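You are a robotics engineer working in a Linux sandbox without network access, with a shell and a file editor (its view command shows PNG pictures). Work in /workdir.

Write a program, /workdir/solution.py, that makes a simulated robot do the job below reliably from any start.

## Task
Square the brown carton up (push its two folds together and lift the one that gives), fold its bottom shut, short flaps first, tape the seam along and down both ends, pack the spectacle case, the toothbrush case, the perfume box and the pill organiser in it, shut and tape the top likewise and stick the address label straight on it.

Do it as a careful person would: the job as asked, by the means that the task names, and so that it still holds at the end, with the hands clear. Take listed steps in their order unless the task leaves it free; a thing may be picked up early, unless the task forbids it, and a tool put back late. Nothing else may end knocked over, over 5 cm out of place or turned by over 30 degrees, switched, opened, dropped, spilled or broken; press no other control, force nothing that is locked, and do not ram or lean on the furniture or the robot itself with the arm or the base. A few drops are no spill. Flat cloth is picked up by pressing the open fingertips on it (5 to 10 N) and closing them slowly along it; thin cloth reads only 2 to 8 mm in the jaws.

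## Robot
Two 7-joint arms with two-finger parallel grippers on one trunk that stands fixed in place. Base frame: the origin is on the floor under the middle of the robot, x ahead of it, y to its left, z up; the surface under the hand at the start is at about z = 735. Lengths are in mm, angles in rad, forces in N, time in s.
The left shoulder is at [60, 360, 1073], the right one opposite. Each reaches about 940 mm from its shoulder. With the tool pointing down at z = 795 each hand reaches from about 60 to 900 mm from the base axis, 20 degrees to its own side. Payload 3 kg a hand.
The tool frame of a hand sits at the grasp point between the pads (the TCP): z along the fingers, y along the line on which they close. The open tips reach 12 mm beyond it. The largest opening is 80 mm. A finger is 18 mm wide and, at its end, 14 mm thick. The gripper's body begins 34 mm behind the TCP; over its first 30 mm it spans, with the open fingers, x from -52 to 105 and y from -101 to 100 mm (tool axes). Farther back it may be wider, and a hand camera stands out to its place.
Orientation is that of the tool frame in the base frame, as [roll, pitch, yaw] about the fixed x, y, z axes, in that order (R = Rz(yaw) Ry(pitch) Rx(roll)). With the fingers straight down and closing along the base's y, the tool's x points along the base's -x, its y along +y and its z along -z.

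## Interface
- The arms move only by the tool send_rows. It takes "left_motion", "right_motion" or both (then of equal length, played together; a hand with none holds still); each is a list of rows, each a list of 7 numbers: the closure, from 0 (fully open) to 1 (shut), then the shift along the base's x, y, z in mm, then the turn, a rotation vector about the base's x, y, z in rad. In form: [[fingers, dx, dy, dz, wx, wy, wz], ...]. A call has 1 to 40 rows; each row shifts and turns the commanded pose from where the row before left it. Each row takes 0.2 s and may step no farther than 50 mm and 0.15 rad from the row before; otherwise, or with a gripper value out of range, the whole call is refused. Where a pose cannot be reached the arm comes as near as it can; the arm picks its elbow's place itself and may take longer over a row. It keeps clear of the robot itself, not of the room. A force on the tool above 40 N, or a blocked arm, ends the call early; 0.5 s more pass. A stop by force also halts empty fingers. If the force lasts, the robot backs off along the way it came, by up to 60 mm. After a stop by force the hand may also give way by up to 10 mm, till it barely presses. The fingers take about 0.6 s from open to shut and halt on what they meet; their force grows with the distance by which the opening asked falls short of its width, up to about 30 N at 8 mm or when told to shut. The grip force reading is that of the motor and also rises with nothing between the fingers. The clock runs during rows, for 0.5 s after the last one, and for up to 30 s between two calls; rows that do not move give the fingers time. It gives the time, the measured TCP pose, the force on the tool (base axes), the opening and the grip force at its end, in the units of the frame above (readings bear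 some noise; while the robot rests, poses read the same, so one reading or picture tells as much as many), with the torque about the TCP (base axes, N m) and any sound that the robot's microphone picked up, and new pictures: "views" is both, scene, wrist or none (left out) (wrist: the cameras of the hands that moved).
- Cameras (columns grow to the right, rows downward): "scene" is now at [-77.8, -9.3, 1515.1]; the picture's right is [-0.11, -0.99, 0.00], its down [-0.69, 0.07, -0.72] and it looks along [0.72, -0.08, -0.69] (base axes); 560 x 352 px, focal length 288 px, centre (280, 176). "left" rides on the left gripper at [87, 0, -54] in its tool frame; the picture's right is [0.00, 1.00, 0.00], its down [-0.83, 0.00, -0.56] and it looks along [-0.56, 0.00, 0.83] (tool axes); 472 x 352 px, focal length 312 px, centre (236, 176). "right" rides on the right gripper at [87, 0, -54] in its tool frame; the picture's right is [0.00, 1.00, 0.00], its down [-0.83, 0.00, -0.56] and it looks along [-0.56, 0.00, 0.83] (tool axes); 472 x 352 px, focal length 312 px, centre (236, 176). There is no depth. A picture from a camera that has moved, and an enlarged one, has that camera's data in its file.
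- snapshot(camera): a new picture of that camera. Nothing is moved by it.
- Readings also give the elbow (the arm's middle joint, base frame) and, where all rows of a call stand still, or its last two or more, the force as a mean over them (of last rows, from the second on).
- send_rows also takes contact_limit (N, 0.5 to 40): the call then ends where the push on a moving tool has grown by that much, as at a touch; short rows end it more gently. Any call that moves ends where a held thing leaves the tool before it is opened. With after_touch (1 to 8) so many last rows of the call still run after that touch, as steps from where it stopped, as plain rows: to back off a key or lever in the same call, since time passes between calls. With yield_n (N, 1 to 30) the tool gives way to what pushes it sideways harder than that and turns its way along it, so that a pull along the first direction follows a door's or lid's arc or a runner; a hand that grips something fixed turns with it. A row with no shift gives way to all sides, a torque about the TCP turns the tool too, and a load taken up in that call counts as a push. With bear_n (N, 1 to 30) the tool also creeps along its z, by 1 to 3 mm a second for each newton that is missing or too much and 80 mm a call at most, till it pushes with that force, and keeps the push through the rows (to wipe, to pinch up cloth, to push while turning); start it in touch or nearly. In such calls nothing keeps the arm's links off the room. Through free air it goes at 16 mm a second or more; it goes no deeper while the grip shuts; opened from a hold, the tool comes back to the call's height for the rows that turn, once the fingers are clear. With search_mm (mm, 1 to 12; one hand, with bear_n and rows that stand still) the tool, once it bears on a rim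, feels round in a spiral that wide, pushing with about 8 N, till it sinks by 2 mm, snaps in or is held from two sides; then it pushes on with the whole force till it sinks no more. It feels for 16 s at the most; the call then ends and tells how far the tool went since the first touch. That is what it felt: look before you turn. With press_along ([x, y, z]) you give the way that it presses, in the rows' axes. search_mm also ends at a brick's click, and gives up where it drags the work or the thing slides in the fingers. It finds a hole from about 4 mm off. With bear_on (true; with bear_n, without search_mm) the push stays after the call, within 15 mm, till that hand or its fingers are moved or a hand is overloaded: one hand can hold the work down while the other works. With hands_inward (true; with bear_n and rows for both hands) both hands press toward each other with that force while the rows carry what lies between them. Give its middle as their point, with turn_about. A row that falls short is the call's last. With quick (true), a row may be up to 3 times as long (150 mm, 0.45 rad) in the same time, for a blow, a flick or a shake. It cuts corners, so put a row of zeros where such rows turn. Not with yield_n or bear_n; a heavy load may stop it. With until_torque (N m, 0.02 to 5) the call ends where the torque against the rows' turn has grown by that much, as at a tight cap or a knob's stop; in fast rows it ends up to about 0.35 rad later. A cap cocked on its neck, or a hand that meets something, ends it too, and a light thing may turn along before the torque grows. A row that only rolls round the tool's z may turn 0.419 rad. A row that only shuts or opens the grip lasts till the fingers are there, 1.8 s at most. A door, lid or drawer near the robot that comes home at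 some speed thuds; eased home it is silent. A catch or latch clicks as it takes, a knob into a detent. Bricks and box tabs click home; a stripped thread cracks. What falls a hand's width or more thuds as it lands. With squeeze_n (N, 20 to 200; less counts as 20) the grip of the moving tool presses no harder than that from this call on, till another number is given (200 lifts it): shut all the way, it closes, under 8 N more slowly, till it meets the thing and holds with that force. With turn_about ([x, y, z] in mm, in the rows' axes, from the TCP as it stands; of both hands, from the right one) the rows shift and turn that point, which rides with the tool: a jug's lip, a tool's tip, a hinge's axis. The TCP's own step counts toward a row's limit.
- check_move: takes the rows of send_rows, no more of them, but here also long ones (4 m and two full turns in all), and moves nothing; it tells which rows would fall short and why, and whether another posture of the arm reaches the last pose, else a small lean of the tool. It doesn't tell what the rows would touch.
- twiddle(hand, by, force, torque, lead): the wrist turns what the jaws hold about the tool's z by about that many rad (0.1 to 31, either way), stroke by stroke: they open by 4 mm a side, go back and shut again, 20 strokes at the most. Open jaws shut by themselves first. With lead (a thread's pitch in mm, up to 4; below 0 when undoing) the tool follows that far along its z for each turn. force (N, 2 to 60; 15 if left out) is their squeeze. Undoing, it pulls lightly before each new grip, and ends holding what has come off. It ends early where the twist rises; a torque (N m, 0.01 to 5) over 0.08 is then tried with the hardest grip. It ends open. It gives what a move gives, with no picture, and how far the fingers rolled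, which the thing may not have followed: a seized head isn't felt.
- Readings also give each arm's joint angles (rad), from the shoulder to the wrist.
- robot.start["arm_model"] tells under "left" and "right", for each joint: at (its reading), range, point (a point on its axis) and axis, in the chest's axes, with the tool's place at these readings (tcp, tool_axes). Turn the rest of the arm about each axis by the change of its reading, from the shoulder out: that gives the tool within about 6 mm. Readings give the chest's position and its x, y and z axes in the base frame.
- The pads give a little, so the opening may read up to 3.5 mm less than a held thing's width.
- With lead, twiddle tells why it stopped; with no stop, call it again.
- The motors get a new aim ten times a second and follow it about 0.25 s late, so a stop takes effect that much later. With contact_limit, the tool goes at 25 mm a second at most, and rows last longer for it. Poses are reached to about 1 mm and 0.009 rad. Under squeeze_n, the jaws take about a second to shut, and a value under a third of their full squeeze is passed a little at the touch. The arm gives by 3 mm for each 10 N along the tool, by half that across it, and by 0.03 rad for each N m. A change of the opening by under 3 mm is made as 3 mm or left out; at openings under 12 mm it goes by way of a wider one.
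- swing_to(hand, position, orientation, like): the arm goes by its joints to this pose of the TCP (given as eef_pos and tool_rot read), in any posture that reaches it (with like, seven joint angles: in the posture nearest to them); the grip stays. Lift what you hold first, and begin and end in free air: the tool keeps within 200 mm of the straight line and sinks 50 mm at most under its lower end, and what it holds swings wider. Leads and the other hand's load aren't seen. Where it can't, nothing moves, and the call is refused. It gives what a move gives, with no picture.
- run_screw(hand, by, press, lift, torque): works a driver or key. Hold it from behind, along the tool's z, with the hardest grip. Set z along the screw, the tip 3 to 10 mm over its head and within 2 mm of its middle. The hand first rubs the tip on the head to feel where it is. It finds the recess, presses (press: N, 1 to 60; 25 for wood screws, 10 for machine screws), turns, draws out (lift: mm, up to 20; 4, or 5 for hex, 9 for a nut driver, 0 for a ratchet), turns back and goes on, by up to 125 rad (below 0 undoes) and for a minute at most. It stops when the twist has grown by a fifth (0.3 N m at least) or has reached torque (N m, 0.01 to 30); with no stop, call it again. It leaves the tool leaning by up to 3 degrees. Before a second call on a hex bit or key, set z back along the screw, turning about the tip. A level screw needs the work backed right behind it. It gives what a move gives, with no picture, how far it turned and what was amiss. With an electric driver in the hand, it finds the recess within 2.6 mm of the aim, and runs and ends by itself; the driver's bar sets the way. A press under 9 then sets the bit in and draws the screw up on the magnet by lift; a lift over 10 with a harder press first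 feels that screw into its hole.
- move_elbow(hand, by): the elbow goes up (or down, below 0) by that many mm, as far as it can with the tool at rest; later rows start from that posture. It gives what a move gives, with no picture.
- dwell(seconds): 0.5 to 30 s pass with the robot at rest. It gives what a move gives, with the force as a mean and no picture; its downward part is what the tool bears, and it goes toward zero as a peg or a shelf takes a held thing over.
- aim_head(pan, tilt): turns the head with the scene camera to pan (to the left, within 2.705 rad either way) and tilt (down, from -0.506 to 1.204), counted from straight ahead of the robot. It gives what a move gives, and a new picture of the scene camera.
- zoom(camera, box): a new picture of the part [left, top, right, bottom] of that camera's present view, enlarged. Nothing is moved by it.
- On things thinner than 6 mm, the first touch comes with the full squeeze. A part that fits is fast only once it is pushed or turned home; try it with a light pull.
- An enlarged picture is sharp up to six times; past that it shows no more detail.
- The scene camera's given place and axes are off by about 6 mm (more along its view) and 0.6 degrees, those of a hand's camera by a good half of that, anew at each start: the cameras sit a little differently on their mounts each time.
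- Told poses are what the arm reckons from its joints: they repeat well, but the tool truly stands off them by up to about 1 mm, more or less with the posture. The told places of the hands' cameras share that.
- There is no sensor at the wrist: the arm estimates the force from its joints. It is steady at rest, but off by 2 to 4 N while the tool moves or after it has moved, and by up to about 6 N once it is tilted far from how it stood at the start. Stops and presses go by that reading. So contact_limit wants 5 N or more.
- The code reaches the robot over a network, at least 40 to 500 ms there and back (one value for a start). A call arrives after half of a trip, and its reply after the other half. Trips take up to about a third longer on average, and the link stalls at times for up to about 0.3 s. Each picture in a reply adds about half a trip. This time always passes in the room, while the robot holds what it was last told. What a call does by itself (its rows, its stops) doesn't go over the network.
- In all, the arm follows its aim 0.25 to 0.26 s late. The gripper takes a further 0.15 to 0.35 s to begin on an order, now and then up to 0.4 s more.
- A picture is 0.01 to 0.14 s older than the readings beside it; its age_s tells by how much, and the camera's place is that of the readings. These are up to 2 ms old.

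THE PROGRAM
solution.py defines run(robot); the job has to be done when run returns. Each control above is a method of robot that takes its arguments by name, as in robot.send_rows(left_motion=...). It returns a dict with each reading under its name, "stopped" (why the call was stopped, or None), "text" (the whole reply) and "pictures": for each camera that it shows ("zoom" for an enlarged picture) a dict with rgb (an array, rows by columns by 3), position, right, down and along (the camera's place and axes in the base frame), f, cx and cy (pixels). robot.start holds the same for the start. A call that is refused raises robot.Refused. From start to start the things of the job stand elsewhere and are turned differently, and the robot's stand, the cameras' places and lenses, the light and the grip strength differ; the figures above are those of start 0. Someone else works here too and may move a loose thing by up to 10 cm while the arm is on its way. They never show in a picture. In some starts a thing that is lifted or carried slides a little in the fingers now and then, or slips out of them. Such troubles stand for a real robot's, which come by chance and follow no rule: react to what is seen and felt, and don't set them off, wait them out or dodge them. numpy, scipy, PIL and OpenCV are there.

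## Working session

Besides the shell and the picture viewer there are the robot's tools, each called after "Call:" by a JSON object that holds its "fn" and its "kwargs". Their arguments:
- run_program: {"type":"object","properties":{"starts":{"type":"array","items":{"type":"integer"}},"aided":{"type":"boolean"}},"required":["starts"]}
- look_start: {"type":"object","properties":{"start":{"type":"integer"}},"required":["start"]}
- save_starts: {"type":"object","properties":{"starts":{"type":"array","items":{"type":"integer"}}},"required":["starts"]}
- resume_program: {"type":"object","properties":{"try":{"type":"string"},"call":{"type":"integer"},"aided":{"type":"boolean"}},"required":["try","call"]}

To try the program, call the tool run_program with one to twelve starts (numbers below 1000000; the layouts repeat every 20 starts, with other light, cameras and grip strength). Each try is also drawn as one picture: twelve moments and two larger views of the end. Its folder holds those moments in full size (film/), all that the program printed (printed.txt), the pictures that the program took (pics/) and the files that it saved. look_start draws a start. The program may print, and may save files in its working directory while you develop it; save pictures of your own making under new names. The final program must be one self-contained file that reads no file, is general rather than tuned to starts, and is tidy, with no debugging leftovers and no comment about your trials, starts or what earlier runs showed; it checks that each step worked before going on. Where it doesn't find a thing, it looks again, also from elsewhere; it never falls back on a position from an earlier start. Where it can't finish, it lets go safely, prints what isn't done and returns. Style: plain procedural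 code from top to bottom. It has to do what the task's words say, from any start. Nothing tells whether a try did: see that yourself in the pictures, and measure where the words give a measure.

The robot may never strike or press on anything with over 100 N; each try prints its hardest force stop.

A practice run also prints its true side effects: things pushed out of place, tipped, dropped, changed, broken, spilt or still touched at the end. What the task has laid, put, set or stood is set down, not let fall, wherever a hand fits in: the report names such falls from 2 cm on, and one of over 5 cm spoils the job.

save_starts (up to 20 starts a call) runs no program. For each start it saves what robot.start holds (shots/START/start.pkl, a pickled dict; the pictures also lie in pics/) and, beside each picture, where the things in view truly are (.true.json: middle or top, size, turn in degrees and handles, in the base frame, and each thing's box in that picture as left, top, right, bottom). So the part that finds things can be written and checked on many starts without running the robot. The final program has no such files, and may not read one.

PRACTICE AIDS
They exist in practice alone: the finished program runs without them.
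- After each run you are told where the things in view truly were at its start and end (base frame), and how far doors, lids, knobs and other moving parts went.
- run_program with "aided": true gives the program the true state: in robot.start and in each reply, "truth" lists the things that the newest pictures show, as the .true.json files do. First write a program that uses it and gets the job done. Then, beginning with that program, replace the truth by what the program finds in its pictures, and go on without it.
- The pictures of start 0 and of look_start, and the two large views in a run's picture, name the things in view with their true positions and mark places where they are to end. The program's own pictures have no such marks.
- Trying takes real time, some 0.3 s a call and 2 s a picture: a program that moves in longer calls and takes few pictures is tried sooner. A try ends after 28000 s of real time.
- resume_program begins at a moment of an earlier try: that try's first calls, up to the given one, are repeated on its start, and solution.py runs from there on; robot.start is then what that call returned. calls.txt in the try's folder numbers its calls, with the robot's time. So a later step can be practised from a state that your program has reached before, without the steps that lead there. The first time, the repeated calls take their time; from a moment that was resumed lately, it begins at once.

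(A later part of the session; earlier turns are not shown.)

```bash
cd /workdir && cat src/a_base.py src/f_move.py src/z_run.py
```

```text
"""Make up a flat carton, pack it, tape it and label it with two arms.

Lengths are in mm, forces in N, joint angles in rad and all other angles in degrees.
A pose is (position, rotation matrix); a waypoint may add the closure of the fingers.
Things are modelled as sets of boxes, which serve both to find them in pictures and to keep clear of them.
"""
from functools import partial
from itertools import product

import cv2
import numpy as np
from scipy.optimize import least_squares
from scipy.spatial.transform import Rotation

HANDS = ('left', 'right')
UP = np.array([0., 0., 1.])
TABLE, TABLE_LENGTH = 735., 1100.

# The latest readings, the commanded poses and what is known of the cameras and the things.
S = {}


# ---------------------------------------------------------------- geometry

def vec(*values):
    return np.array(values, float)


def unit(v):
    return v / np.linalg.norm(v)


def sin(angle):
    return np.sin(np.radians(angle))


def cos(angle):
    return np.cos(np.radians(angle))


def turn(axis, angle):
    return Rotation.from_rotvec(unit(axis) * np.radians(angle)).as_matrix()


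def heading(yaw):
    """The level direction of this yaw and the one to its right."""
    return vec(cos(yaw), sin(yaw), 0), vec(sin(yaw), -cos(yaw), 0)


def wrap(angle, period=180):
    return (angle + period / 2) % period - period / 2


def tool(z, side):
    """Tool orientation with the fingers along z and the camera toward side."""
    z = unit(z)
    x = unit(side - z * (side @ z))
    return np.column_stack([x, np.cross(z, x), z])


def other_way(route):
    """The same route with the two fingers swapped."""
    return [(w[0], w[1] * vec(-1, -1, 1), *w[2:]) for w in route]


def between(a, b, step, angle):
    """Poses from a (left out) to b in steps of at most step mm and angle rad."""
    shift, spin = b[0] - a[0], Rotation.from_matrix(b[1] @ a[1].T).as_rotvec()
    n = int(max(np.linalg.norm(shift) / step, np.linalg.norm(spin) / angle)) + 1
    return [(a[0] + shift * s, Rotation.from_rotvec(spin * s).as_matrix() @ a[1]) for s in np.arange(1, n + 1) / n]


def dense(route, step=40, angle=.15):
    return [route[0][:2]] + [p for a, b in zip(route, route[1:]) for p in between(a, b, step, angle)]


CORNERS = np.array([[i, j, k] for i in (0, 1) for j in (0, 1) for k in (0, 1)], float)


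def block(low, high, axes=np.eye(3), origin=0.):
    """The eight corners of the box from low to high, in axes given as rows."""
    return origin + (np.array(low) + CORNERS * np.subtract(high, low)) @ np.array(axes)


def stand(boxes, x, y, yaw):
    """Boxes given in a thing's own frame, put on the table at this place."""
    return np.array(boxes) @ turn(UP, yaw).T + vec(x, y, TABLE)


def distance(points, boxes):
    """How far each point lies outside the nearest of the boxes (below 0 inside)."""
    nearest = np.full(points.shape[:-1], 999.)
    for box in boxes:
        sides = box[[4, 2, 1]] - box[0]
        size = np.linalg.norm(sides, axis=1)
        out = np.abs((points - box.mean(0)) @ (sides.T / size)) - size / 2
        nearest = np.minimum(nearest, np.linalg.norm(np.maximum(out, 0), axis=-1) + np.minimum(out.max(-1), 0))
    return nearest


# ---------------------------------------------------------------- moving

def call(name, **arguments):
    try:
        reply = getattr(S['robot'], name)(**arguments)
    except S['robot'].Refused as refusal:
        raise RuntimeError('%s was refused: %s' % (name, refusal))
    S.update(reply)
    if 'left the tool' in (reply.get('stopped') or ''):
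        S['held'] = {}
    return reply


def pose(hand):
    return vec(*S[hand + '_eef_pos']), Rotation.from_euler('xyz', S[hand + '_tool_rot']).as_matrix()


def joints(hand):
    return vec(*S[hand + '_joint angles'])


def other(hand):
    return HANDS[hand == 'left']


def move(routes, step=45, angle=.14, **options):
    """Play the hands' routes together. True if it ended at a touch that was asked for; any other stop is an error."""
    rows, aim = {hand: [] for hand in routes}, dict(S['aim'])
    for ways in zip(*routes.values()):
        changes = {}
        for hand, way in zip(routes, ways):
            changes[hand] = np.r_[way[0] - aim[hand][0], Rotation.from_matrix(way[1] @ aim[hand][1].T).as_rotvec()]
            aim[hand] = way[:2]
            S['closure'][hand] = way[2] if len(way) > 2 else S['closure'][hand]
        n = int(max(max(np.linalg.norm(c[:3]) / step, np.linalg.norm(c[3:]) / angle) for c in changes.values()) - 1e-6) + 1
        for hand in routes:
            rows[hand] += [np.r_[S['closure'][hand], changes[hand] / n].tolist()] * n
    count = len(rows[hand])
    for part in np.array_split(np.arange(count), (count + 39) // 40):
        stopped = call('send_rows', **{hand + '_motion': rows[hand][part[0]:part[-1] + 1] for hand in routes}, **options)['stopped']
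        if stopped:
            break
    for hand in routes:
        S['aim'][hand] = pose(hand) if stopped or 'bear_n' in options else aim[hand]
    if stopped and 'as much as was asked' not in stopped:
        raise RuntimeError('a move was stopped: ' + stopped)
    return bool(stopped)


def go(hand, *route, **options):
    return move({hand: route}, **options)


def shift(hand, by, **options):
    return go(hand, raised(S['aim'][hand], by), **options)


def grip(hand, closure, **options):
    go(hand, (*S['aim'][hand], closure), **options)
    return S[hand + '_width']


def bear_down(hand, force):
    """Press down and keep the push while the other hand works."""
    go(hand, *[S['aim'][hand]] * 8, bear_n=force, press_along=[0, 0, -1], bear_on=True)


def lift_off(hand, by):
    """End such a push."""
    shift(hand, by, step=15)
    S['aim'][hand] = pose(hand)


def crowding(gap, wanted):
    return 10 * np.clip(1 - gap / wanted, 0, None) ** 2


def room_boxes():
    """The wall to the right of the table and the door frame that stands out from it."""
    near, right, _ = S['table']
    return [block((-500, right - 500, 0), (1500, right - 15, 2500)), block((-500, right - 500, 0), (near + 10, right + 105, 2500))]


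def wall_gap(hand, q):
    return (distance(arm_balls(hand, q), room_boxes()) - ARM_RADII).min(-1)


def nears_wall(hand, path, least):
    """Whether a path brings the arm nearer to the wall than least, and nearer than it is now."""
    return wall_gap(hand, path).min() < min(least, wall_gap(hand, joints(hand)) - 3)


def mind_wall(hand, path):
    if nears_wall(hand, path, -10):
        raise RuntimeError('the wall leaves the %s arm no room' % hand)


def strain(hand, q, avoid=()):
    """How near the postures come to the joints' limits, the room, the things and the balls to avoid."""
    margin = np.minimum(q - LIMITS[:, 0], LIMITS[:, 1] - q)
    margin[..., 3] = np.minimum(margin[..., 3], q[..., 3] - .45)
    balls = arm_balls(hand, q)
    boxes = room_boxes() + [box for name in ('carton', 'label') for box in S['boxes'].get(name, ())]
    gap = np.minimum(distance(balls, boxes), balls[..., 2] - TABLE - 45) - ARM_RADII
    cost = crowding(margin, .35).sum(-1) + crowding(gap.min(-1), 30)
    if len(avoid):
        squares = (balls ** 2).sum(-1)[..., None] - 2 * balls @ avoid[:, :3].T + (avoid[:, :3] ** 2).sum(1)
        cost += crowding(((np.sqrt(np.maximum(squares, 0)) - avoid[:, 3]).min(-1) - ARM_RADII).min(-1), 50)
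    return cost


def plan(hand, routes, avoid=(), like=None):
    """The easiest of the routes, as (cost, the posture to begin it in, route)."""
    best = (np.inf, None, None)
    for route in routes:
        poses = dense(route)
        q = postures(hand, *poses[0])
        if len(q):
            path = track(hand, q, poses)
            miss = np.linalg.norm(chain(hand, path)[-1][0] - np.array([p for p, _ in poses])[:, None], axis=-1)
            cost = (strain(hand, path, avoid) + miss ** 2).max(0)
            if like is None:
                cost += .5 * (path[..., 1:3] ** 2).sum(-1).mean(0) + .05 * ((q - REST) ** 2).sum(1)
            else:
                cost += 10 * ((q - like) ** 2).sum(1)
            if cost.min() < best[0]:
                best = (cost.min(), q[cost.argmin()], route)
    return best


def swing_straight(hand, q, splits=3):
    """Go to a posture by the joints, in halves where the whole way is refused."""
    p, R = chain(hand, q)[-1]
    try:
        reply = call('swing_to', hand=hand, position=p.tolist(), orientation=Rotation.from_matrix(R).as_euler('xyz').tolist(), like=q.tolist())
    except RuntimeError:
        if not splits:
            raise
        swing_straight(hand, (joints(hand) + q) / 2, splits - 1)
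        return swing_straight(hand, q, splits - 1)
    S['aim'][hand] = pose(hand)
    if reply['stopped']:
        raise RuntimeError('a swing was stopped: ' + reply['stopped'])


def swing(hand, q):
    """Go to a posture: along a flat arch with a load, and by a detour upward or inward if the direct way comes near something."""
    def nearest(q, goal):
        return np.clip(track(hand, q, between(chain(hand, q)[-1], goal, 40, .15))[-1, 0], LIMITS[:, 0] + .1, LIMITS[:, 1] - .1)

    def detours(by):
        first, last = [nearest(end, raised(chain(hand, end)[-1], by)) for end in (now, q)]
        return [[last, q], [first, q], [first, last, q], [first, REST, last, q]]

    def cost(way):
        path = np.vstack([np.linspace(a, b, 14)[1:] for a, b in zip([now] + way, way)])
        fingers = np.vstack([hand_balls(p, R) for p, R in zip(*chain(hand, path)[-1])])
        apart = np.linalg.norm(fingers[:, None, :3] - arm[:, :3], axis=-1) - fingers[:, 3:] - arm[:, 3]
        return strain(hand, path, arm).max() + crowding(min(room(fingers, boxes), apart.min()), 30)

    now = joints(hand)
    if np.abs(q - now).max() < .02:
        return
    arm = np.vstack([np.c_[arm_balls(other(hand), joints(other(hand))), ARM_RADII], hand_balls(*pose(other(hand)))])
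    boxes = room_boxes() + things()
    ways = [[q], *detours(120 * UP), [REST, q]]
    if wall_gap(hand, np.linspace(now, q, 9)).min() < 10:
        ways += detours(vec(0, 120, 60))
    costs = [cost(way) + .5 * len(way) for way in ways]
    if hand in S['held']:
        line = [within_reach(hand, raised(p, 40 * UP)) for p in between(chain(hand, now)[-1], chain(hand, q)[-1], 150, .5)]
        ways.append([nearest(start, goal) for start, goal in zip(np.linspace(now, q, len(line) + 1)[1:], line[:-1])] + [q])
        costs.append(cost(ways[-1]) - 10)
    for posture in ways[np.argmin(costs)]:
        mind_wall(hand, np.linspace(joints(hand), posture, 9)[2:])
        if np.abs(posture - joints(hand)).max() > .01:
            swing_straight(hand, posture)


def enter(hand, routes, **options):
    """Swing to the beginning of the easiest route and give that route."""
    cost, q, route = plan(hand, routes, **options)
    if cost > 100:
        raise RuntimeError('out of the reach of the %s arm' % hand)
    mind_wall(hand, track(hand, q, dense(route)))
    swing(hand, q)
    go(hand, route[0])
    return route


def rest(*hands):
    for hand in hands or HANDS:
        swing(hand, REST)


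def set_down(hand, there):
    """Lower what a hand holds till it touches or is there, let it go and go up again."""
    above = S['aim'][hand]
    if go(hand, raised(there, 32 * UP), step=5, contact_limit=10):
        raise RuntimeError('something is in the way of what the hand holds')
    go(hand, raised(there, -3 * UP), step=3, contact_limit=6)
    del S['held'][hand]
    grip(hand, 1 - (S[hand + '_width'] + 10) / 80, squeeze_n=200)
    go(hand, above, step=25)


def carry(hand, there):
    """Take what a hand holds up to where the arm can change its posture, and set it down there."""
    shift(hand, 100 * UP, step=20)
    set_down(hand, enter(hand, [[raised(there, 200 * UP), there]])[1])


def let_go(*hands):
    """Set down what these hands still hold, open them and take them out of the way, as far as each of these can be done."""
    def lower():
        heights = {hand: grasp[0][2] if grasp else TABLE + 70 for hand, grasp in S['held'].items()}
        if heights:
            move({hand: [raised(S['aim'][hand], (z - S['aim'][hand][0][2]) * UP)] for hand, z in heights.items()}, 5, contact_limit=10)

    def withdraw(hand):
        S['held'].pop(hand, None)
        closure = S['closure'][hand] if S['closure'][hand] < 1 else 1 - (S[hand + '_width'] + 10) / 80
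        grip(hand, np.clip(closure, 0, .7), squeeze_n=200)
        if S['aim'][hand][0][2] < TABLE + 330:
            shift(hand, 10 * UP - 45 * S['aim'][hand][1][:, 2], step=10)
            shift(hand, 90 * UP, step=25)

    for hand in hands:
        S['aim'][hand] = pose(hand)
    # The carton between both hands has no grasp to go back to; like what cannot be put back, it is lowered on the spot.
    S['held'] = {hand: grasp for hand, grasp in S['held'].items() if not grasp or S[hand + '_width'] > 5}
    parts = [(carry, hand, grasp) for hand, grasp in S['held'].items() if grasp] + [(lower,)]
    for part, *arguments in parts + [(part, hand) for part in (withdraw, rest) for hand in hands]:
        try:
            part(*arguments)
        except RuntimeError as trouble:
            print('While letting go,', trouble)


def attempt(step, *arguments, hands=HANDS, tries=6):
    """Do a step; where it goes wrong, let go with these hands and begin it again."""
    for _ in range(tries - 1):
        try:
            return step(*arguments)
        except RuntimeError as trouble:
            print('Trying again, because', trouble)
            let_go(*hands)
            glance()
    return step(*arguments)


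# ---------------------------------------------------------------- the job

def begin(robot):
    S.update(robot.start, robot=robot, place={}, boxes={}, size={name: size for name, (size, _) in ITEMS.items()},
             white={}, held={}, upset=None, upright=False,
             mount={camera: np.zeros(6) for camera in ('scene',) + HANDS}, closure=dict.fromkeys(HANDS, 0.))
    S['aim'] = {hand: pose(hand) for hand in HANDS}


# What is to be done, how often it may be begun, and the step with its arguments.
STEPS = [('find the things', 2, survey), ('open the carton', 3, square_up), ('square the carton up', 2, bend_square),
         ('bend the short bottom flaps in', 2, tuck_short_flaps),
         ('fold the bottom shut', 3, fold), ('tape the bottom', 1, tape), ('turn the carton over', 2, turn_over),
         ('spread the top flaps', 2, spread), *[('pack the ' + name, 6, pack, name) for name in ITEMS],
         ('fold the top shut', 3, fold), ('tape the top', 1, tape),
         ('lay the label on', 3, lay_label), ('press the label down straight', 2, press_label), ('put the tape gun back', 2, put_gun_back)]


def run(robot):
    begin(robot)
    for done, (_, tries, *step) in enumerate(STEPS):
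        try:
            attempt(*step, tries=tries)
        except Exception as trouble:
            print('Stopping, because', trouble)
            print('Not done:', '; '.join(step[0] for step in STEPS[done:]))
            return let_go(*HANDS)
    print('The carton is packed, taped and labelled.')
```

```bash
cd /workdir && sed -n 330,724p src/h_steps.py
```

```text
    """Shut the upper flaps, the short ones first, and leave the left hand holding them down."""
    upright = S['upright']
    place, flaps = drag(closing_site(), SPREAD if upright else TUCKED)
    parts = closing_routes(place, upright, flaps)
    for hand in HANDS:
        enter(hand, [[way for part in parts.values() for way in part.get(hand, ())]])
    confirm(flaps)
    move(parts['shorts'], 10)
    move(parts['hold shorts'], 6)
    move(parts['reach long'], 20)
    if not 1.5 < grip('left', 1.) < 8:
        raise RuntimeError('the fingers missed the long flap')
    for name, step in (('first long', 6), ('cross over', 30), ('second long', 8)):
        move(parts[name], step)
    grip('left', .75)
    for name, step in (('let go', 10), ('press', 6), ('reach seam', 20), ('take over', 4), ('shift', 30), ('press again', 3)):
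        move(parts[name], step)
    shift('left', 20 * UP)
    shift('left', heading(place[2])[0] * 80 + 100 * UP)
    hold_seam(measure_carton(SHUT)[0])
    shift('right', 130 * UP)
    rest('right')
    if measure_carton(SHUT)[1].min() < 78:
        raise RuntimeError('the flaps are not shut')


def hold_seam(place):
    """Hold the flaps down with the left hand, in a posture that will leave the right arm room to tape."""
    def at(beside, height):
        return hold(place, S['upright'], beside, height)

    u, w = heading(place[2])
    above = raised(at(False, 120), u * 60 + w * 40)
    q = holding_plan(place)[1]
    if q is None:
        raise RuntimeError('the carton stands out of reach')
    swing('left', track('left', q, dense([at(True, 0), at(True, 35), at(False, 35), at(False, 0), above]))[-1, 0])
    go('left', at(False, 30), at(False, 4), step=20)
    bear_down('left', 18)
    S['beside'] = False


# ---------------------------------------------------------------- taping

def at_gun(place, height, closure, grasp='taping', roll=None):
    """The right hand's waypoint over the tape gun, rolled about the handle where it would not reach upright."""
    seat, facing = GRASPS[grasp]
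    roll = gun_roll(place, grasp) if roll is None else roll
    frame = turn(UP, place[2]) @ turn(vec(1, 0, 0), roll * -np.sign(sin(place[2])))
    return stand(seat + UP * (GUN_HEIGHT + roll / 5), *place) + height * frame[:, 2], frame @ facing, closure


def gun_roll(place, grasp='taping'):
    return next((roll for roll in range(0, 40, 4) if in_reach('right', at_gun(place, 0, 0., grasp, roll))), 40)


def pulling_places(place):
    """The places by which the tape gun is pulled nearer, till the upright hand reaches it."""
    places = [place]
    while gun_roll(places[-1] + vec(8, 0, 0) * (len(places) > 1)):
        places.append(places[-1] - vec(8, 0, 0))
    return places


def pulling_route(place, grasp):
    """The way of the grasped tape gun over the table: a little nearer from afar, else to where the upright hand reaches it."""
    change = pulling_places(S.get('home', place))[-1] - place
    change = vec(-90, 0, 0) if grasp == 'far' else vec(*change[:2], wrap(change[2], 360))
    return [at_gun(stage, 0, 1., grasp) for stage in np.linspace(place, place + change, int(np.linalg.norm(change) / 8) + 2)]


def gun_routes(place):
    """Choose the first grasp that suits the way the tape gun lies and needs little roll. Gives the way down and on from there."""
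    choices = {None: ('taping', 'pulling', 'far'), 'standing': ('roll',)}.get(S['upset'], ('butt', 'pulling'))
    grasp = S['grasp'] = min(choices, key=lambda grasp: max(gun_roll(place, grasp), 20))
    heights = (170, 70, max(S['lift'], 0) - 6) if S['upset'] and grasp != 'roll' else (170, 50, 0)
    route = [at_gun(place, height, 0. if grasp == 'roll' else .38, grasp) for height in heights]
    if grasp == 'roll':
        route += [(route[2][0] + vec(-30, 0, 60), route[2][1], 1.)]
    elif grasp == 'butt':
        route += hanging_route(place, 1)[1:]
    elif S['upset'] or gun_roll(place):
        route += pulling_route(place, grasp)[1:]
    return {'right': [route]}


def hub():
    """The pixels that the red hub of the tape roll fills in the right hand's picture."""
    red = mask(hand_view('right'), 'red')[:240].astype(np.uint8)
    outlines = cv2.findContours(cv2.morphologyEx(red, cv2.MORPH_OPEN, np.ones((7, 7), np.uint8)), cv2.RETR_EXTERNAL, cv2.CHAIN_APPROX_SIMPLE)[0]
    filled = np.zeros_like(red)
    if outlines:
        cv2.fillConvexPoly(filled, cv2.convexHull(max(outlines, key=cv2.contourArea)), 1)
    return filled > 0


def gun_slipped():
    now = hub()
    return (now ^ S['hub']).sum() > .1 * (now | S['hub']).sum()


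def slide_gun_free(needed):
    """Slide the tape gun by its roll toward its own place, if that gives these balls at its handle more room."""
    def roll_top(place):
        return stand([(130, -26 if S['upset'] == 'overturned' else 26, 58 + max(S['lift'], 0))], *place)[0]

    def routes_to(place):
        return {'right': ways_down('tape gun', 'right', [(6 * lean, tip_at(roll_top(place) + 17 * UP, -side * lean - UP, side, .3))
                                                         for lean in (0, .3, .6) for side, _ in map(heading, range(0, 360, 30))])}

    place, others = S['place']['tape gun'], things('tape gun')
    way = roll_top(pulling_places(S['home'])[-1]) - roll_top(place)
    by = max(np.linspace(0, way, 11), key=lambda by: min(room(needed, others, by), 25))
    if S['upset'] == 'standing' or room(needed, others, by) < room(needed, others) + 10:
        return False
    slide('tape gun', place + by, routes_to, 15)
    return True


def free_gun(needed):
    """Make room for these balls at the tape gun's handle."""
    nearby = [name for name in ITEMS if name in S['boxes'] and hand_for(name) == 'right']
    for name in nearby:
        locate(name, 'right')
    if not slide_gun_free(needed):
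        for name in nearby:
            clear_away(name, needed)


def grasp_gun():
    """Grasp the tape gun; at its butt only lightly, so that it can swing. Gives the way it has to go before it can be used."""
    route = approach('tape gun', gun_routes)['right']
    S.setdefault('home', S['place']['tape gun'])
    if go('right', *route[1:3], step=5, contact_limit=9):
        go('right', route[0], step=25)
        free_gun(swept(route[:3]))
        raise RuntimeError('something was in the way of the fingers')
    if abs(grip('right', 1., squeeze_n=20 if S['grasp'] == 'butt' else 200) - (56 if S['grasp'] == 'roll' else 26)) > 10:
        raise RuntimeError('the fingers missed the tape gun')
    S['hub'], S['held']['right'] = hub(), route[2][:2]
    return route[3:]


def release_gun():
    """Let the tape gun go and look how it lies."""
    del S['held']['right']
    for closure in [0.] if S['grasp'] == 'roll' else [.62, .38]:
        grip('right', closure, squeeze_n=200)
    if S['upset']:
        shift('right', -70 * S['aim']['right'][1][:, 2], step=8)
    shift('right', (110 if S['upset'] else 170) * UP)
    note('tape gun', pulling_places(S['home'])[-1])
    return locate('tape gun', 'right')


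def take_gun():
    """Lift the tape gun in an upright grasp, for which it may first have to be laid flat or pulled nearer."""
    for _ in range(6):
        if 'home' in S:
            measure_carton(SHUT)
            locate('tape gun')
        way = grasp_gun()
        if not way:
            shift('right', 10 * UP, step=3)
            return shift('right', 80 * UP, step=15)
        goal = pulling_places(S['home'])[-1]
        go('right', *way, step=12 if S['grasp'] == 'butt' else 5, angle=.04)
        if S['grasp'] == 'butt':
            go('right', *enter('right', [hanging_route(goal, -1 if S['upset'] == 'overturned' else 1)[::-1]]), step=8)
        elif S['grasp'] == 'roll':
            go('right', *enter('right', [tipping_route(goal)]), step=5, contact_limit=10)
        release_gun()
    raise RuntimeError('the tape gun cannot be taken up')


def lay_gun_down():
    """Lay the tape gun where it was first taken; the table levels it if it has tipped in the fingers."""
    if 'right' not in S['held']:
        take_gun()
    heights = (200, 130, 0) if gun_slipped() else (90, 30, 0)
    go('right', enter('right', [[at_gun(S['home'], height, 1.) for height in heights]])[1], step=15)
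    go('right', at_gun(S['home'], -3, 1.), step=3, contact_limit=14)
    change = release_gun() - S['home']
    if np.linalg.norm(change[:2]) > 20 or abs(wrap(change[2], 360)) > 12 or S['upset']:
        raise RuntimeError('the tape gun does not lie where it should')


def put_gun_back():
    if 'home' in S:
        lay_gun_down()
        del S['home']
        rest('right')


def press_roller(start, toward, give):
    """Press the roller on the card, from start on, till the arm gives by so many mm. Gives the shift that this took."""
    def lag():
        (aim, wanted), (p, R) = S['aim']['right'], pose('right')
        return (aim - p + (wanted - R) @ facing.T @ (ROLLER - seat)) @ toward

    seat, facing = GRASPS['taping']
    go('right', start, step=5, angle=.06)
    free = lag()
    for _ in range(6):
        missing = give - (lag() - free)
        if missing < .7:
            break
        shift('right', toward * min(missing, give), step=3)
    return S['aim']['right'][0] - start[0]


def roll_strip():
    """Roll the tape gun over the seam and both ends while the left hand keeps the flaps down."""
    def roll(name, by, step):
        go('right', *[raised(way, by) for way in parts[name]], step=step, angle=.06)

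    bear_down('left', 18)
    take_gun()
    upright, place = S['upright'], S['place']['carton']
    parts, u = taping_routes(place, upright), heading(place[2])[0]
    enter('right', [[way for ways in parts.values() for way in ways]], like=TAPING_POSTURE)
    bear_down('left', 18)
    if gun_slipped() or go('right', *parts['come'], step=5, contact_limit=14) or gun_slipped():
        go('right', parts['come'][0], step=20)
        lay_gun_down()
        raise RuntimeError('the tape gun does not sit in the fingers as it should')
    roll('first end', press_roller(parts['first end'][0], u, 6), 4)
    roll('first edge', 0, 5)
    down = press_roller(parts['seam'][0], -UP, 4)
    roll('seam', down, 8)
    if not S['beside']:
        lift_off('left', 45 * UP)
        go('left', hold(place, upright, True, 35), hold(place, upright, True, 3), step=25)
        S['beside'] = True
    bear_down('left', 18)
    roll('rest of seam', down, 12)
    roll('second edge', 0, 6)
    roll('second end', press_roller(parts['second end'][0], -u, 6), 5)
    roll('leave', 0, 25)


def contrast(view, line):
    """How much redder the card is on the seam's line than beside it, at these (distances along it, heights)."""
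    at = carton_axes(S['place']['carton'], S['upright'])[2]
    across = np.arange(-60, 61, 2)
    points = np.array([[at(a, b, h) for b in across] for a, h in line])
    colours = sample(cv2.GaussianBlur(view['rgb'], (0, 0), 1), project(view, points)[0])
    redness = np.log((colours[..., 0] + 3) / (colours[..., 2] + 3))
    return np.median(redness[:, abs(across) < 15], 1) - np.median(redness[:, abs(across) > 33], 1)


def seam_contrast():
    return contrast(zoom_view(S['place']['carton'], TABLE + RIM[S['upright']], 220), [(a, 3) for a in range(-110, 111, 10)])


def taped():
    """Whether there is tape, which is redder than the card, all along the seam and well down both ends."""
    u, w, at = carton_axes(S['place']['carton'], S['upright'])
    contrasts = [seam_contrast()]
    for hand, end in zip(HANDS, (1, -1)):
        enter(hand, [[(at(a * end, 0, h), tool(w * lean - UP, u * end), 0.)]
                     for a, h, lean in ((220, 130, 0), (200, 90, 0), (170, 60, 0), (190, 80, .45))])
        contrasts.append(contrast(hand_view(hand), [(end * (HALF_LONG + CARD), h) for h in range(-15, -46, -10)]))
        rest(hand)
    return np.concatenate(contrasts).min() > .1


def tape():
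    """Tape the flaps that the left hand holds shut, once more if the strip has gaps."""
    for _ in range(3):
        attempt(roll_strip, hands=['right'], tries=8)
        lift_off('left', 70 * UP + 40 * heading(S['place']['carton'][2])[1])
        try:
            attempt(put_gun_back, hands=['right'])
        except RuntimeError as trouble:
            print('Leaving the tape gun for later, because', trouble)
            let_go('right')
        rest('left')
        place, flaps = measure_carton(SHUT)
        if flaps.min() < 78:
            break
        if taped():
            return
        hold_seam(place)
    raise RuntimeError('the tape does not hold')


# ---------------------------------------------------------------- packing

def palm(name):
    """The room that a hand takes above an item."""
    return stand([block((-52, -107, 55), (52, 107, 200))], *S['place'][name])[0]


def packing_site():
    """Where the carton can be turned over and spread open within the left arm's reach, and leaves room above the items."""
    def gap(by):
        return min(room(hands, boxes, by) + 8, room(body, palms, by), 4 * (752 - np.linalg.norm((wish + by - SHOULDER['left'])[:2])))

    near, right, left = S['table']
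    wish = vec(max(675, near + 55), min((left + right) / 2 + 110, -10), 59)
    routes = [route for hand in HANDS for route in (turning_route(hand, S['place']['carton'], wish)[-4:], spreading_route(hand, wish, True))]
    hands, body = np.vstack([swept(route) for route in routes]), specks(carton(*wish, *SPREAD, upright=True))
    boxes = things('carton')
    palms = boxes + [palm(name) for name in ITEMS if name in S['boxes']]
    return roomiest(wish, np.arange(0, max(near + 55 - wish[0], -30) - 1, -10), range(-70, 121, 10), gap)


def turn_over():
    """Turn the carton onto its taped bottom between both hands, unless it stands so already."""
    place, _ = measure_carton(OPEN if S['upright'] else SHUT)
    if S['upright'] or np.median(seam_contrast()) < .4:
        S['upright'] = True
        return measure_carton(OPEN)
    glance()
    goal = S['site'] = packing_site()
    routes = {hand: turning_route(hand, place, goal) for hand in HANDS}
    for hand, route in routes.items():
        enter(hand, [route])
    confirm(SHUT)
    for first, last, step, angle in ((1, 2, 20, .14), (2, 3, 4, .14), (3, 5, 8, .04), (5, -4, 45, .14), (-4, -3, 10, .14),
                                     (-3, -2, 3, .14), (-2, -1, 3, .14), (-1, None, 30, .14)):
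        S['held'] = dict.fromkeys(HANDS * (first in (3, 5, -4, -3)))
        move({hand: route[first:last] for hand, route in routes.items()}, step, angle)
    S['upright'], S['place']['carton'] = True, goal
    S['boxes']['carton'] = carton(*goal, upright=True)
    rest()
    measure_carton(OPEN)


def spread():
    """Bend the long flaps outward, so that the hands can reach into the carton."""
    place, _ = measure_carton(OPEN)
    routes = {hand: enter(hand, [route, other_way(route)]) for hand in HANDS for route in [spreading_route(hand, place, True)]}
    confirm(OPEN)
    move(routes, 12)
    S['boxes']['carton'] = carton(*place, *SPREAD, upright=True)
    rest()
    if measure_carton(SPREAD)[1][::2].max() > -50:
        raise RuntimeError('the long flaps do not stay out')


def drops(name, place):
    """Ways down into the carton for an item: the first two lie side by side, the others on top of them."""
    index = list(ITEMS).index(name)
    lane, lean = (38, -40)[index % 2], (15, 12)[index // 2]
    depth = (42 + (HALF_WIDE - abs(lane)) * sin(lean)) / cos(lean)
    u, w, at = carton_axes(place, True)
    ends = [tip_at(at(0, lane, -depth) - 10 * side, w * np.sign(lane) * sin(lean) - UP * cos(lean), side, 1.) for side in (u, -u)]
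    return [[raised(end, 200 * UP), end] for end in ends]


def lies_inside(name, place):
    """Whether a hand's camera sees the item in the carton."""
    hand = hand_for(name)
    enter(hand, drops(name, place))
    view = hand_view(hand)
    rest(hand)
    mouth = brick(*place, (2 * HALF_LONG, 2 * HALF_WIDE, RIM[True]))
    scale = project(view, mouth[0].mean(0))[1] / view['f']
    return (mask(view, name) & (silhouette(view, mouth) > 0)).sum() * scale ** 2 > .2 * np.prod(S['size'][name][:2])


def uncover(name):
    """Drag the carton aside while an item that it hides or hems in is put farther off."""
    side = np.sign(S['site'][1] - S['place'][name][1])
    body, aside = specks(carton(*S['site'], *SPREAD, upright=True)), vec(0, 130 * side, 0)
    goal = roomiest(S['site'] + aside, [0], -side * np.arange(0, 81, 10), lambda by: room(body, things('carton', name), aside + by))
    drag(goal, SPREAD, 20)
    locate(name)
    clear_away(name, body * vec(1, 1, 0, 0) + vec(0, 0, TABLE, 70))
    drag(S['site'], SPREAD, 25)


def pack(name):
    def gap():
        return room(specks(S['boxes']['carton']), [palm(name)])

    def make_way(name, hand):
        rest(hand)
        return uncover(name) if gap() < 12 else slide_free(name, hand)

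    place, _ = drag(S['site'], SPREAD, 25)
    if name not in S['boxes'] and lies_inside(name, place):
        return
    if not found(name) or gap() < -30:
        uncover(name)
    hand, _ = take(name, make_way)
    place = S['place']['carton']
    shift(hand, 170 * UP)
    set_down(hand, enter(hand, drops(name, place))[1])
    if not lies_inside(name, place):
        raise RuntimeError('the %s is not in the carton' % name)
```

```bash
cd /workdir && sed -n 1,330p src/h_steps.py
```

```text
# ---------------------------------------------------------------- loose things

def survey():
    """Find the table and the things on it, and measure on the flat carton how the cameras sit on their mounts."""
    for hand in HANDS:
        swing_straight(hand, REST)
    S['head'] = make_view('scene', call('aim_head', pan=0, tilt=.72)['pictures']['scene'])
    S['table'] = table_edges(S['head'])
    set_white([S['head']])
    flat = locate('flat carton')
    views = [view for hand in HANDS for view in views_round(hand, flat, ((80, 1060), (140, 1130), (195, 1080)))]
    views.append(zoom_view(flat, TABLE, 330))
    flat, match = fit(flat_carton, flat, (50, 50, 20), 'carton', views, (25, 14, 8, 4, 4), ('scene',) + HANDS)
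    if match < .7:
        S['mount'] = {camera: np.zeros(6) for camera in S['mount']}
        raise RuntimeError('the pictures of the flat carton disagree')
    note('flat carton', flat)
    S['table'] = table_edges(S['head'])
    for name in (*ITEMS, 'tape gun', 'label'):
        locate(name)


def moved(name, before, after, slack):
    """Whether two places of a thing differ by more than the hands allow for."""
    return np.linalg.norm((after - before)[:2]) > 2.5 * slack or abs(wrap(after[2] - before[2])) > (3 if name in ITEMS else 1.5) * slack


def approach(name, routes_to, slack=1):
    """Bring the hands to the beginning of routes to a thing, till it is seen from there to lie where they expect it."""
    for look in range(6):
        before, upset = S['place'][name], S['upset']
        routes = {hand: enter(hand, choices) for hand, choices in routes_to(before).items()}
        there = {hand: joints(hand) for hand in routes}
        changed = moved(name, before, locate(name, *routes), slack * max(1, look / 2)) or S['upset'] != upset
        if not changed and all(np.allclose(joints(hand), q, atol=.02) for hand, q in there.items()):
            return routes
    raise RuntimeError('the %s does not keep still' % name)


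def reach(routes):
    """Move where nothing should be in the way."""
    if move(routes, 5, contact_limit=9):
        raise RuntimeError('something is in the way of the fingers')


def ways_down(name, hand, ends):
    """The ways down to the best of these (drawback, waypoint) at an item: those that are in reach and have room."""
    ways = [(min(room(swept(way), things(name)), wall_gap(hand, postures(hand, *end[:2])).max(initial=-99), 4) - drawback, way)
            for drawback, end in ends if in_reach(hand, raised(end, 225 * UP)) for way in [[raised(end, 120 * UP), end]]]
    return [way for merit, way in ways if merit > max(merit for merit, _ in ways) - .2]


def grasps(name, hand, place):
    """Ways down to an item's long sides: the plain ones, or else with the fingers less open, aside or leaning."""
    _, width, height = S['size'][name]
    along, across = heading(place[2])
    away = unit((place - SHOULDER[hand]) * vec(1, 1, 0))
    choices = product(((24, 0), (14, 0), (24, 5), (24, -5)), (0 * UP, .18 * across, -.18 * across, .19 * away, .37 * away), (along, -along))
    return {hand: ways_down(name, hand, [
        ((24 - spare + abs(aside)) / 20 + 6 * np.linalg.norm(lean),
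         tip_at(vec(place[0], place[1], TABLE + height - 13) + across * aside, lean - UP, side, 1 - (width + spare) / 80))
        for (spare, aside), lean, side in choices])}


def slide(name, goal, routes_to, force=8):
    """Slide a thing to goal under the fingertips of the hand that routes_to brings over it."""
    (hand, route), = approach(name, routes_to).items()
    reach({hand: route[1:]})
    shift(hand, -25 * UP, step=2, contact_limit=7)
    bear_down(hand, force)
    shift(hand, (goal - S['place'][name]) * vec(1, 1, 0), step=4, bear_n=force, press_along=[0, 0, -1])
    lift_off(hand, 150 * UP)
    note(name, goal)
    rest(hand)


def better_place(name, gap):
    """The nearest place for an item that is on the table, in reach, clear of the wall and has a wide gap(shift)."""
    def least(by):
        corners = brick(*S['place'][name], S['size'][name])[0] + by
        middle = corners.mean(0)
        inside = min(corners[:, 0].min() - near, left - corners[:, 1].max(), middle[1] - right - 125, distance(middle, room_boxes()) - 90)
        return min(gap(by), inside + 5, 780 - np.linalg.norm((middle - SHOULDER[hand_for(name)])[:2]))

    near, right, left = S['table']
    return roomiest(S['place'][name], range(-100, 61, 10), range(-120, 121, 10), least)


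def slide_item(name, hand, gap):
    """Slide an item to where gap(shift) is wider, by a way on which it pushes nothing. False if there is no such way."""
    def routes_to(place):
        top, across = vec(place[0], place[1], TABLE + S['size'][name][2] + 17), heading(place[2])[1]
        return {hand: ways_down(name, hand, [(6 * abs(lean), tip_at(top, across * lean - UP, across * side, .45))
                                             for lean in (0, .3, -.3, .6, -.6) for side in (1, -1)])}

    def merit(by):
        passing = np.vstack([body + np.r_[by * share, 0] for share in np.linspace(.1, 1, 10)])
        return gap(by) if room(passing, others) > least else -99

    body, others = specks(S['boxes'][name]), things(name)
    least = np.clip(room(body, others) - 2, -6, 2)
    goal = better_place(name, merit)
    by = goal - S['place'][name]
    if not by.any() or merit(by) < min(gap(0 * by) + 10, 2):
        return False
    slide(name, goal, routes_to)
    return True


def slide_free(name, hand):
    """Slide an item to where the hand has room to grasp it; if it is hemmed in, slide its neighbour off first."""
    rest(hand)
    glance()
    (x, y, yaw), (_, width, height) = S['place'][name], S['size'][name]
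    grasp = tip_at(vec(x, y, TABLE + height - 13), -UP, heading(yaw)[0], 1 - (width + 24) / 80)
    route, others = [raised(grasp, 120 * UP), grasp], things(name)
    hands = swept(route), swept(other_way(route))
    if not slide_item(name, hand, lambda by: max(room(balls, others, by) for balls in hands)):
        for neighbour in ITEMS:
            if neighbour != name and neighbour in S['boxes'] and hand_for(neighbour) == hand:
                slide_item(neighbour, hand, partial(room, specks(S['boxes'][neighbour]) + vec(0, 0, 0, 45), S['boxes'][name]))


def hand_for(name):
    return HANDS[int(S['place'][name][1] < np.mean(S['table'][1:]))]


def take(name, make_way=slide_free):
    """Lift an item a little with the hand on its side of the table. Gives that hand and its pose at the grasp."""
    hand = hand_for(name)
    for overlap in (4, 4, 15, np.inf):
        above, grasp = approach(name, partial(grasps, name, hand))[hand]
        needed = np.vstack([swept([above, grasp]), specks(S['boxes'][name]) + vec(0, 0, 110, 8)])
        if room(needed, things(name)) > -overlap and not go(hand, grasp, step=5, contact_limit=9):
            grip(hand, 1., squeeze_n=20)
            S['held'][hand] = grasp[:2]
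            del S['boxes'][name]
            shift(hand, 55 * UP, step=12)
            if S[hand + '_width'] < min(S['size'][name]) - 6:
                raise RuntimeError('the fingers missed the ' + name)
            return hand, grasp[:2]
        go(hand, above, step=15)
        make_way(name, hand)
    raise RuntimeError('the fingers find no room at the ' + name)


def clear_away(name, needed):
    """Put an item aside if it lies within the balls that are needed."""
    if name not in S['boxes']:
        locate(name)
    for _ in range(3):
        if room(needed, S['boxes'][name]) > 3:
            return
        hand, grasp = take(name)
        box, others = brick(*S['place'][name], S['size'][name]), things()
        goal = better_place(name, lambda by: min(room(needed, box, -by), room(specks(box), others, by) - 13))
        by = goal - S['place'][name]
        if nears_wall(hand, track(hand, joints(hand), dense([S['aim'][hand], raised(grasp, by)])), 10):
            carry(hand, raised(grasp, by))
        else:
            shift(hand, by, step=25)
            set_down(hand, raised(grasp, by))
            shift(hand, 65 * UP)
        note(name, goal)
        locate(name, hand)
        rest(hand)
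    raise RuntimeError('there is no room for the ' + name)


# ---------------------------------------------------------------- the carton

def holding_plan(place):
    """The cost of taping the carton at a place, and the left arm's posture beside the way of the right one."""
    poses = dense([way for ways in taping_routes(place, S['upright']).values() for way in ways])[::2]
    taping, q, _ = plan('right', [poses], like=TAPING_POSTURE)
    if q is None:
        return np.inf, None
    arm = [np.c_[arm_balls('right', q), ARM_RADII] for q in track('right', q, poses)[:, 0]]
    holding, q, _ = plan('left', [[hold(place, S['upright'], True, 0)]], np.vstack(arm + [hand_balls(*p)[[6, 18, 22]] for p in poses]))
    return taping + holding, q


def closing_site():
    """Where both arms can shut and tape the carton, clear of the feeder, the tape gun, the wall and the table's edge."""
    near, right, _ = S['table']
    upright = S['upright']
    least = near + (70 if upright else 90)
    x = max(least, 685, 0 if upright else min(near + 115, 710))
    wish = vec(x, np.clip(max(S['place']['tape gun'][1] + 290, right + 605), np.interp(x, [700, 730], [-95, -25]), -20), 126)
    parts = closing_routes(wish, upright, SPREAD if upright else TUCKED).values()
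    routes = [[way for part in parts for way in part.get(hand, ())] for hand in HANDS] + [[hold(wish, upright, True, 0)]]
    if not upright:
        routes += [turning_route(hand, wish, wish)[:4] for hand in HANDS]
    balls = np.vstack([swept(route) for route in routes] + [footprint(wish)])
    boxes = [*S['boxes']['label'], *S['boxes']['tape gun']]
    site = roomiest(wish, np.arange(0, max(least - x, -40) - 1, -10), range(-40, 31, 10), lambda by: room(balls, boxes, by))
    return min((site + vec(0, 0, spin) for spin in (0, -3, 3)), key=lambda place: holding_plan(place + vec(5, -5, 0))[0])


def footprint(place):
    """Balls round the table's part in which the standing carton turns."""
    return np.array([(place[0] + 140 * cos(a), place[1] + 140 * sin(a), TABLE + 12, 12) for a in range(0, 360, 8)])


def over_flat(flat):
    """The right hand's ways down to the middle of the flat carton."""
    press = tip_at(vec(flat[0], flat[1], TABLE + 25), -UP, heading(flat[2] + 180)[0], 0.)
    route = [raised(press, 150 * UP), press]
    return {'right': [route, other_way(route)]}


def make_room(site):
    """Slide the flat carton and shift the items till the hands have room to square it up and stand it at site."""
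    def hands(flat, stages):
        return np.vstack([swept([way for _, routes in squaring_routes(flat, site)[stages] for way in routes[hand]]) for hand in HANDS])

    for _ in range(5):
        goal = flat = locate('flat carton')
        at_folds, fixed = hands(flat, slice(6)), [*S['boxes']['label'], *S['boxes']['tape gun']]
        if room(at_folds, fixed) < 2:
            xs = np.arange(0, np.clip(S['table'][0] + 70 - flat[0], -70, -1), -10)
            goal = roomiest(flat, xs, range(-50, 51, 10), lambda by: room(at_folds, fixed, by))
        cramped = (goal != flat).any()
        needed = [hands(goal, slice(None)), footprint(site)] + [specks(flat_carton(*goal)) + vec(0, 0, 0, 8)] * int(cramped)
        for place in pulling_places(S['place']['tape gun']):
            needed += [hand_balls(*at_gun(place, 0, .38)), specks(gun(*place)) + vec(0, 0, 0, 12)]
        for name in ITEMS:
            attempt(clear_away, name, np.vstack(needed))
        if not cramped:
            return
        slide('flat carton', goal, over_flat)
    raise RuntimeError('there is no room at the folds')


def square_up():
    """Push the folds together, open the carton and stand it on its top flaps."""
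    def routes_to(flat):
        return {hand: [[way for _, routes in squaring_routes(flat, site) for way in routes[hand]]] for hand in HANDS}

    def play(first, last):
        for step, routes in stages[first:last]:
            move(routes, step)

    site = S['site'] = vec(*closing_site()[:2], 64)
    make_room(site)
    approach('flat carton', routes_to)
    stages = squaring_routes(S['place']['flat carton'], site)
    play(0, 1)
    reach(stages[1][1])
    play(2, 6)
    if S['left_contact_force'][1] - S['right_contact_force'][1] < 2:
        raise RuntimeError('the carton did not open')
    S['held'] = dict.fromkeys(HANDS)
    play(6, 8)
    for upend in (25, 45, 65, 90):
        stages = squaring_routes(S['place']['flat carton'], site, upend)
        move({hand: route[-1:] for hand, route in stages[8][1].items()}, angle=.08)
        # The carton may twist ahead between the fingertips, and then it stands upright sooner.
        if upend < 90 and measure_tilt(upend - 90) > max(upend - 78, -22):
            break
    play(9, None)
    S['held'] = {}
    del S['boxes']['flat carton']
    S['place']['carton'], S['boxes']['carton'] = site, carton(*site)
    rest()


def confirm(flaps):
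    """Make sure, with the hands about to touch it, that the carton still stands where it was measured."""
    before = S['place']['carton']
    change = measure_carton(flaps)[0] - before
    if np.linalg.norm(change[:2]) > 10 or abs(wrap(change[2])) > 5:
        raise RuntimeError('the carton has been moved')
    S['place']['carton'] = before


def bend_square():
    """Push the folds together once more where the carton has sprung back too far."""
    angle = 127
    for _ in range(4):
        place, _ = drag(S['site'], OPEN, 30)
        if S['shear'] < 5:
            return
        routes = {hand: enter(hand, [bending_route(hand, place, S['shear'], S['site'], angle)]) for hand in HANDS}
        confirm(OPEN)
        for part, step in ((slice(1, 2), 25), (slice(2, 5), 6), (slice(5, 6), 45)):
            move({hand: route[part] for hand, route in routes.items()}, step, .04)
        S['place']['carton'], S['boxes']['carton'] = S['site'], carton(*S['site'])
        rest()
        angle += 4
    raise RuntimeError('the carton does not stay square')


def tuck_short_flaps():
    place, _ = measure_carton(OPEN)
    if plan('left', [tucking_route('left', place, 1)])[0] > 20:
        place, _ = drag(vec(*S['site'][:2], 80), OPEN, 20)
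    routes = min(({hand: tucking_route(hand, place, side) for hand in HANDS} for side in (1, -1)),
                 key=lambda routes: sum(plan(hand, [route])[0] for hand, route in routes.items()))
    for hand, route in routes.items():
        enter(hand, [route])
    confirm(OPEN)
    move(routes, 20)
    rest()
    measure_carton(TUCKED)


def drag(goal, flaps, slack=10):
    """Drag the carton by a flap that stands up, till it is within slack of goal."""
    for _ in range(4):
        place, angles = measure_carton(flaps)
        if np.linalg.norm((goal - place)[:2]) < slack and abs(wrap(goal[2] - place[2])) < .3 * slack:
            return place, angles
        routes = dragging_routes(place, S['shear'], goal, S['upright'])
        hand = min(HANDS, key=lambda hand: plan(hand, routes)[0])
        route = enter(hand, routes)
        confirm(flaps)
        go(hand, route[1], step=20)
        grip(hand, 1.)
        go(hand, *route[2:-2], step=15, angle=.08)
        grip(hand, .4)
        go(hand, route[-1])
        S['place']['carton'] = goal
        S['boxes']['carton'] = carton(*goal, *flaps, upright=S['upright'])
        rest(hand)
    raise RuntimeError('the carton does not follow the hand')


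def fold():
    """Shut the upper flaps, the short ones first, and leave the left hand holding them down."""
```

```bash
cd /workdir && head -5 runs/172_start140/calls.txt; awk '{print $NF}' runs/172_start140/calls.txt | sort | uniq -c; awk '{printf "%s:%s:%s ", $1,$2,substr($NF,1,2)}' runs/172_start140/calls.txt | cut -c1-200; ls runs/172_start140/pics | wc -l
```

```text
1 2.0 s swing_to
2 4.4 s swing_to
3 6.0 s aim_head
4 6.8 s snapshot
5 7.6 s zoom
      1 aim_head
    362 send_rows
    109 snapshot
    225 swing_to
    114 zoom
1:2.0:sw 2:4.4:sw 3:6.0:ai 4:6.8:sn 5:7.6:zo 6:10.9:sw 7:12.1:se 8:13.3:se 9:13.8:sn 10:16.7:se 11:17.2:sn 12:19.8:se 13:20.3:sn 14:24.3:sw 15:27.9:sw 16:29.2:se 17:30.4:se 18:30.8:sn 19:33.6:se 20:34
454
```

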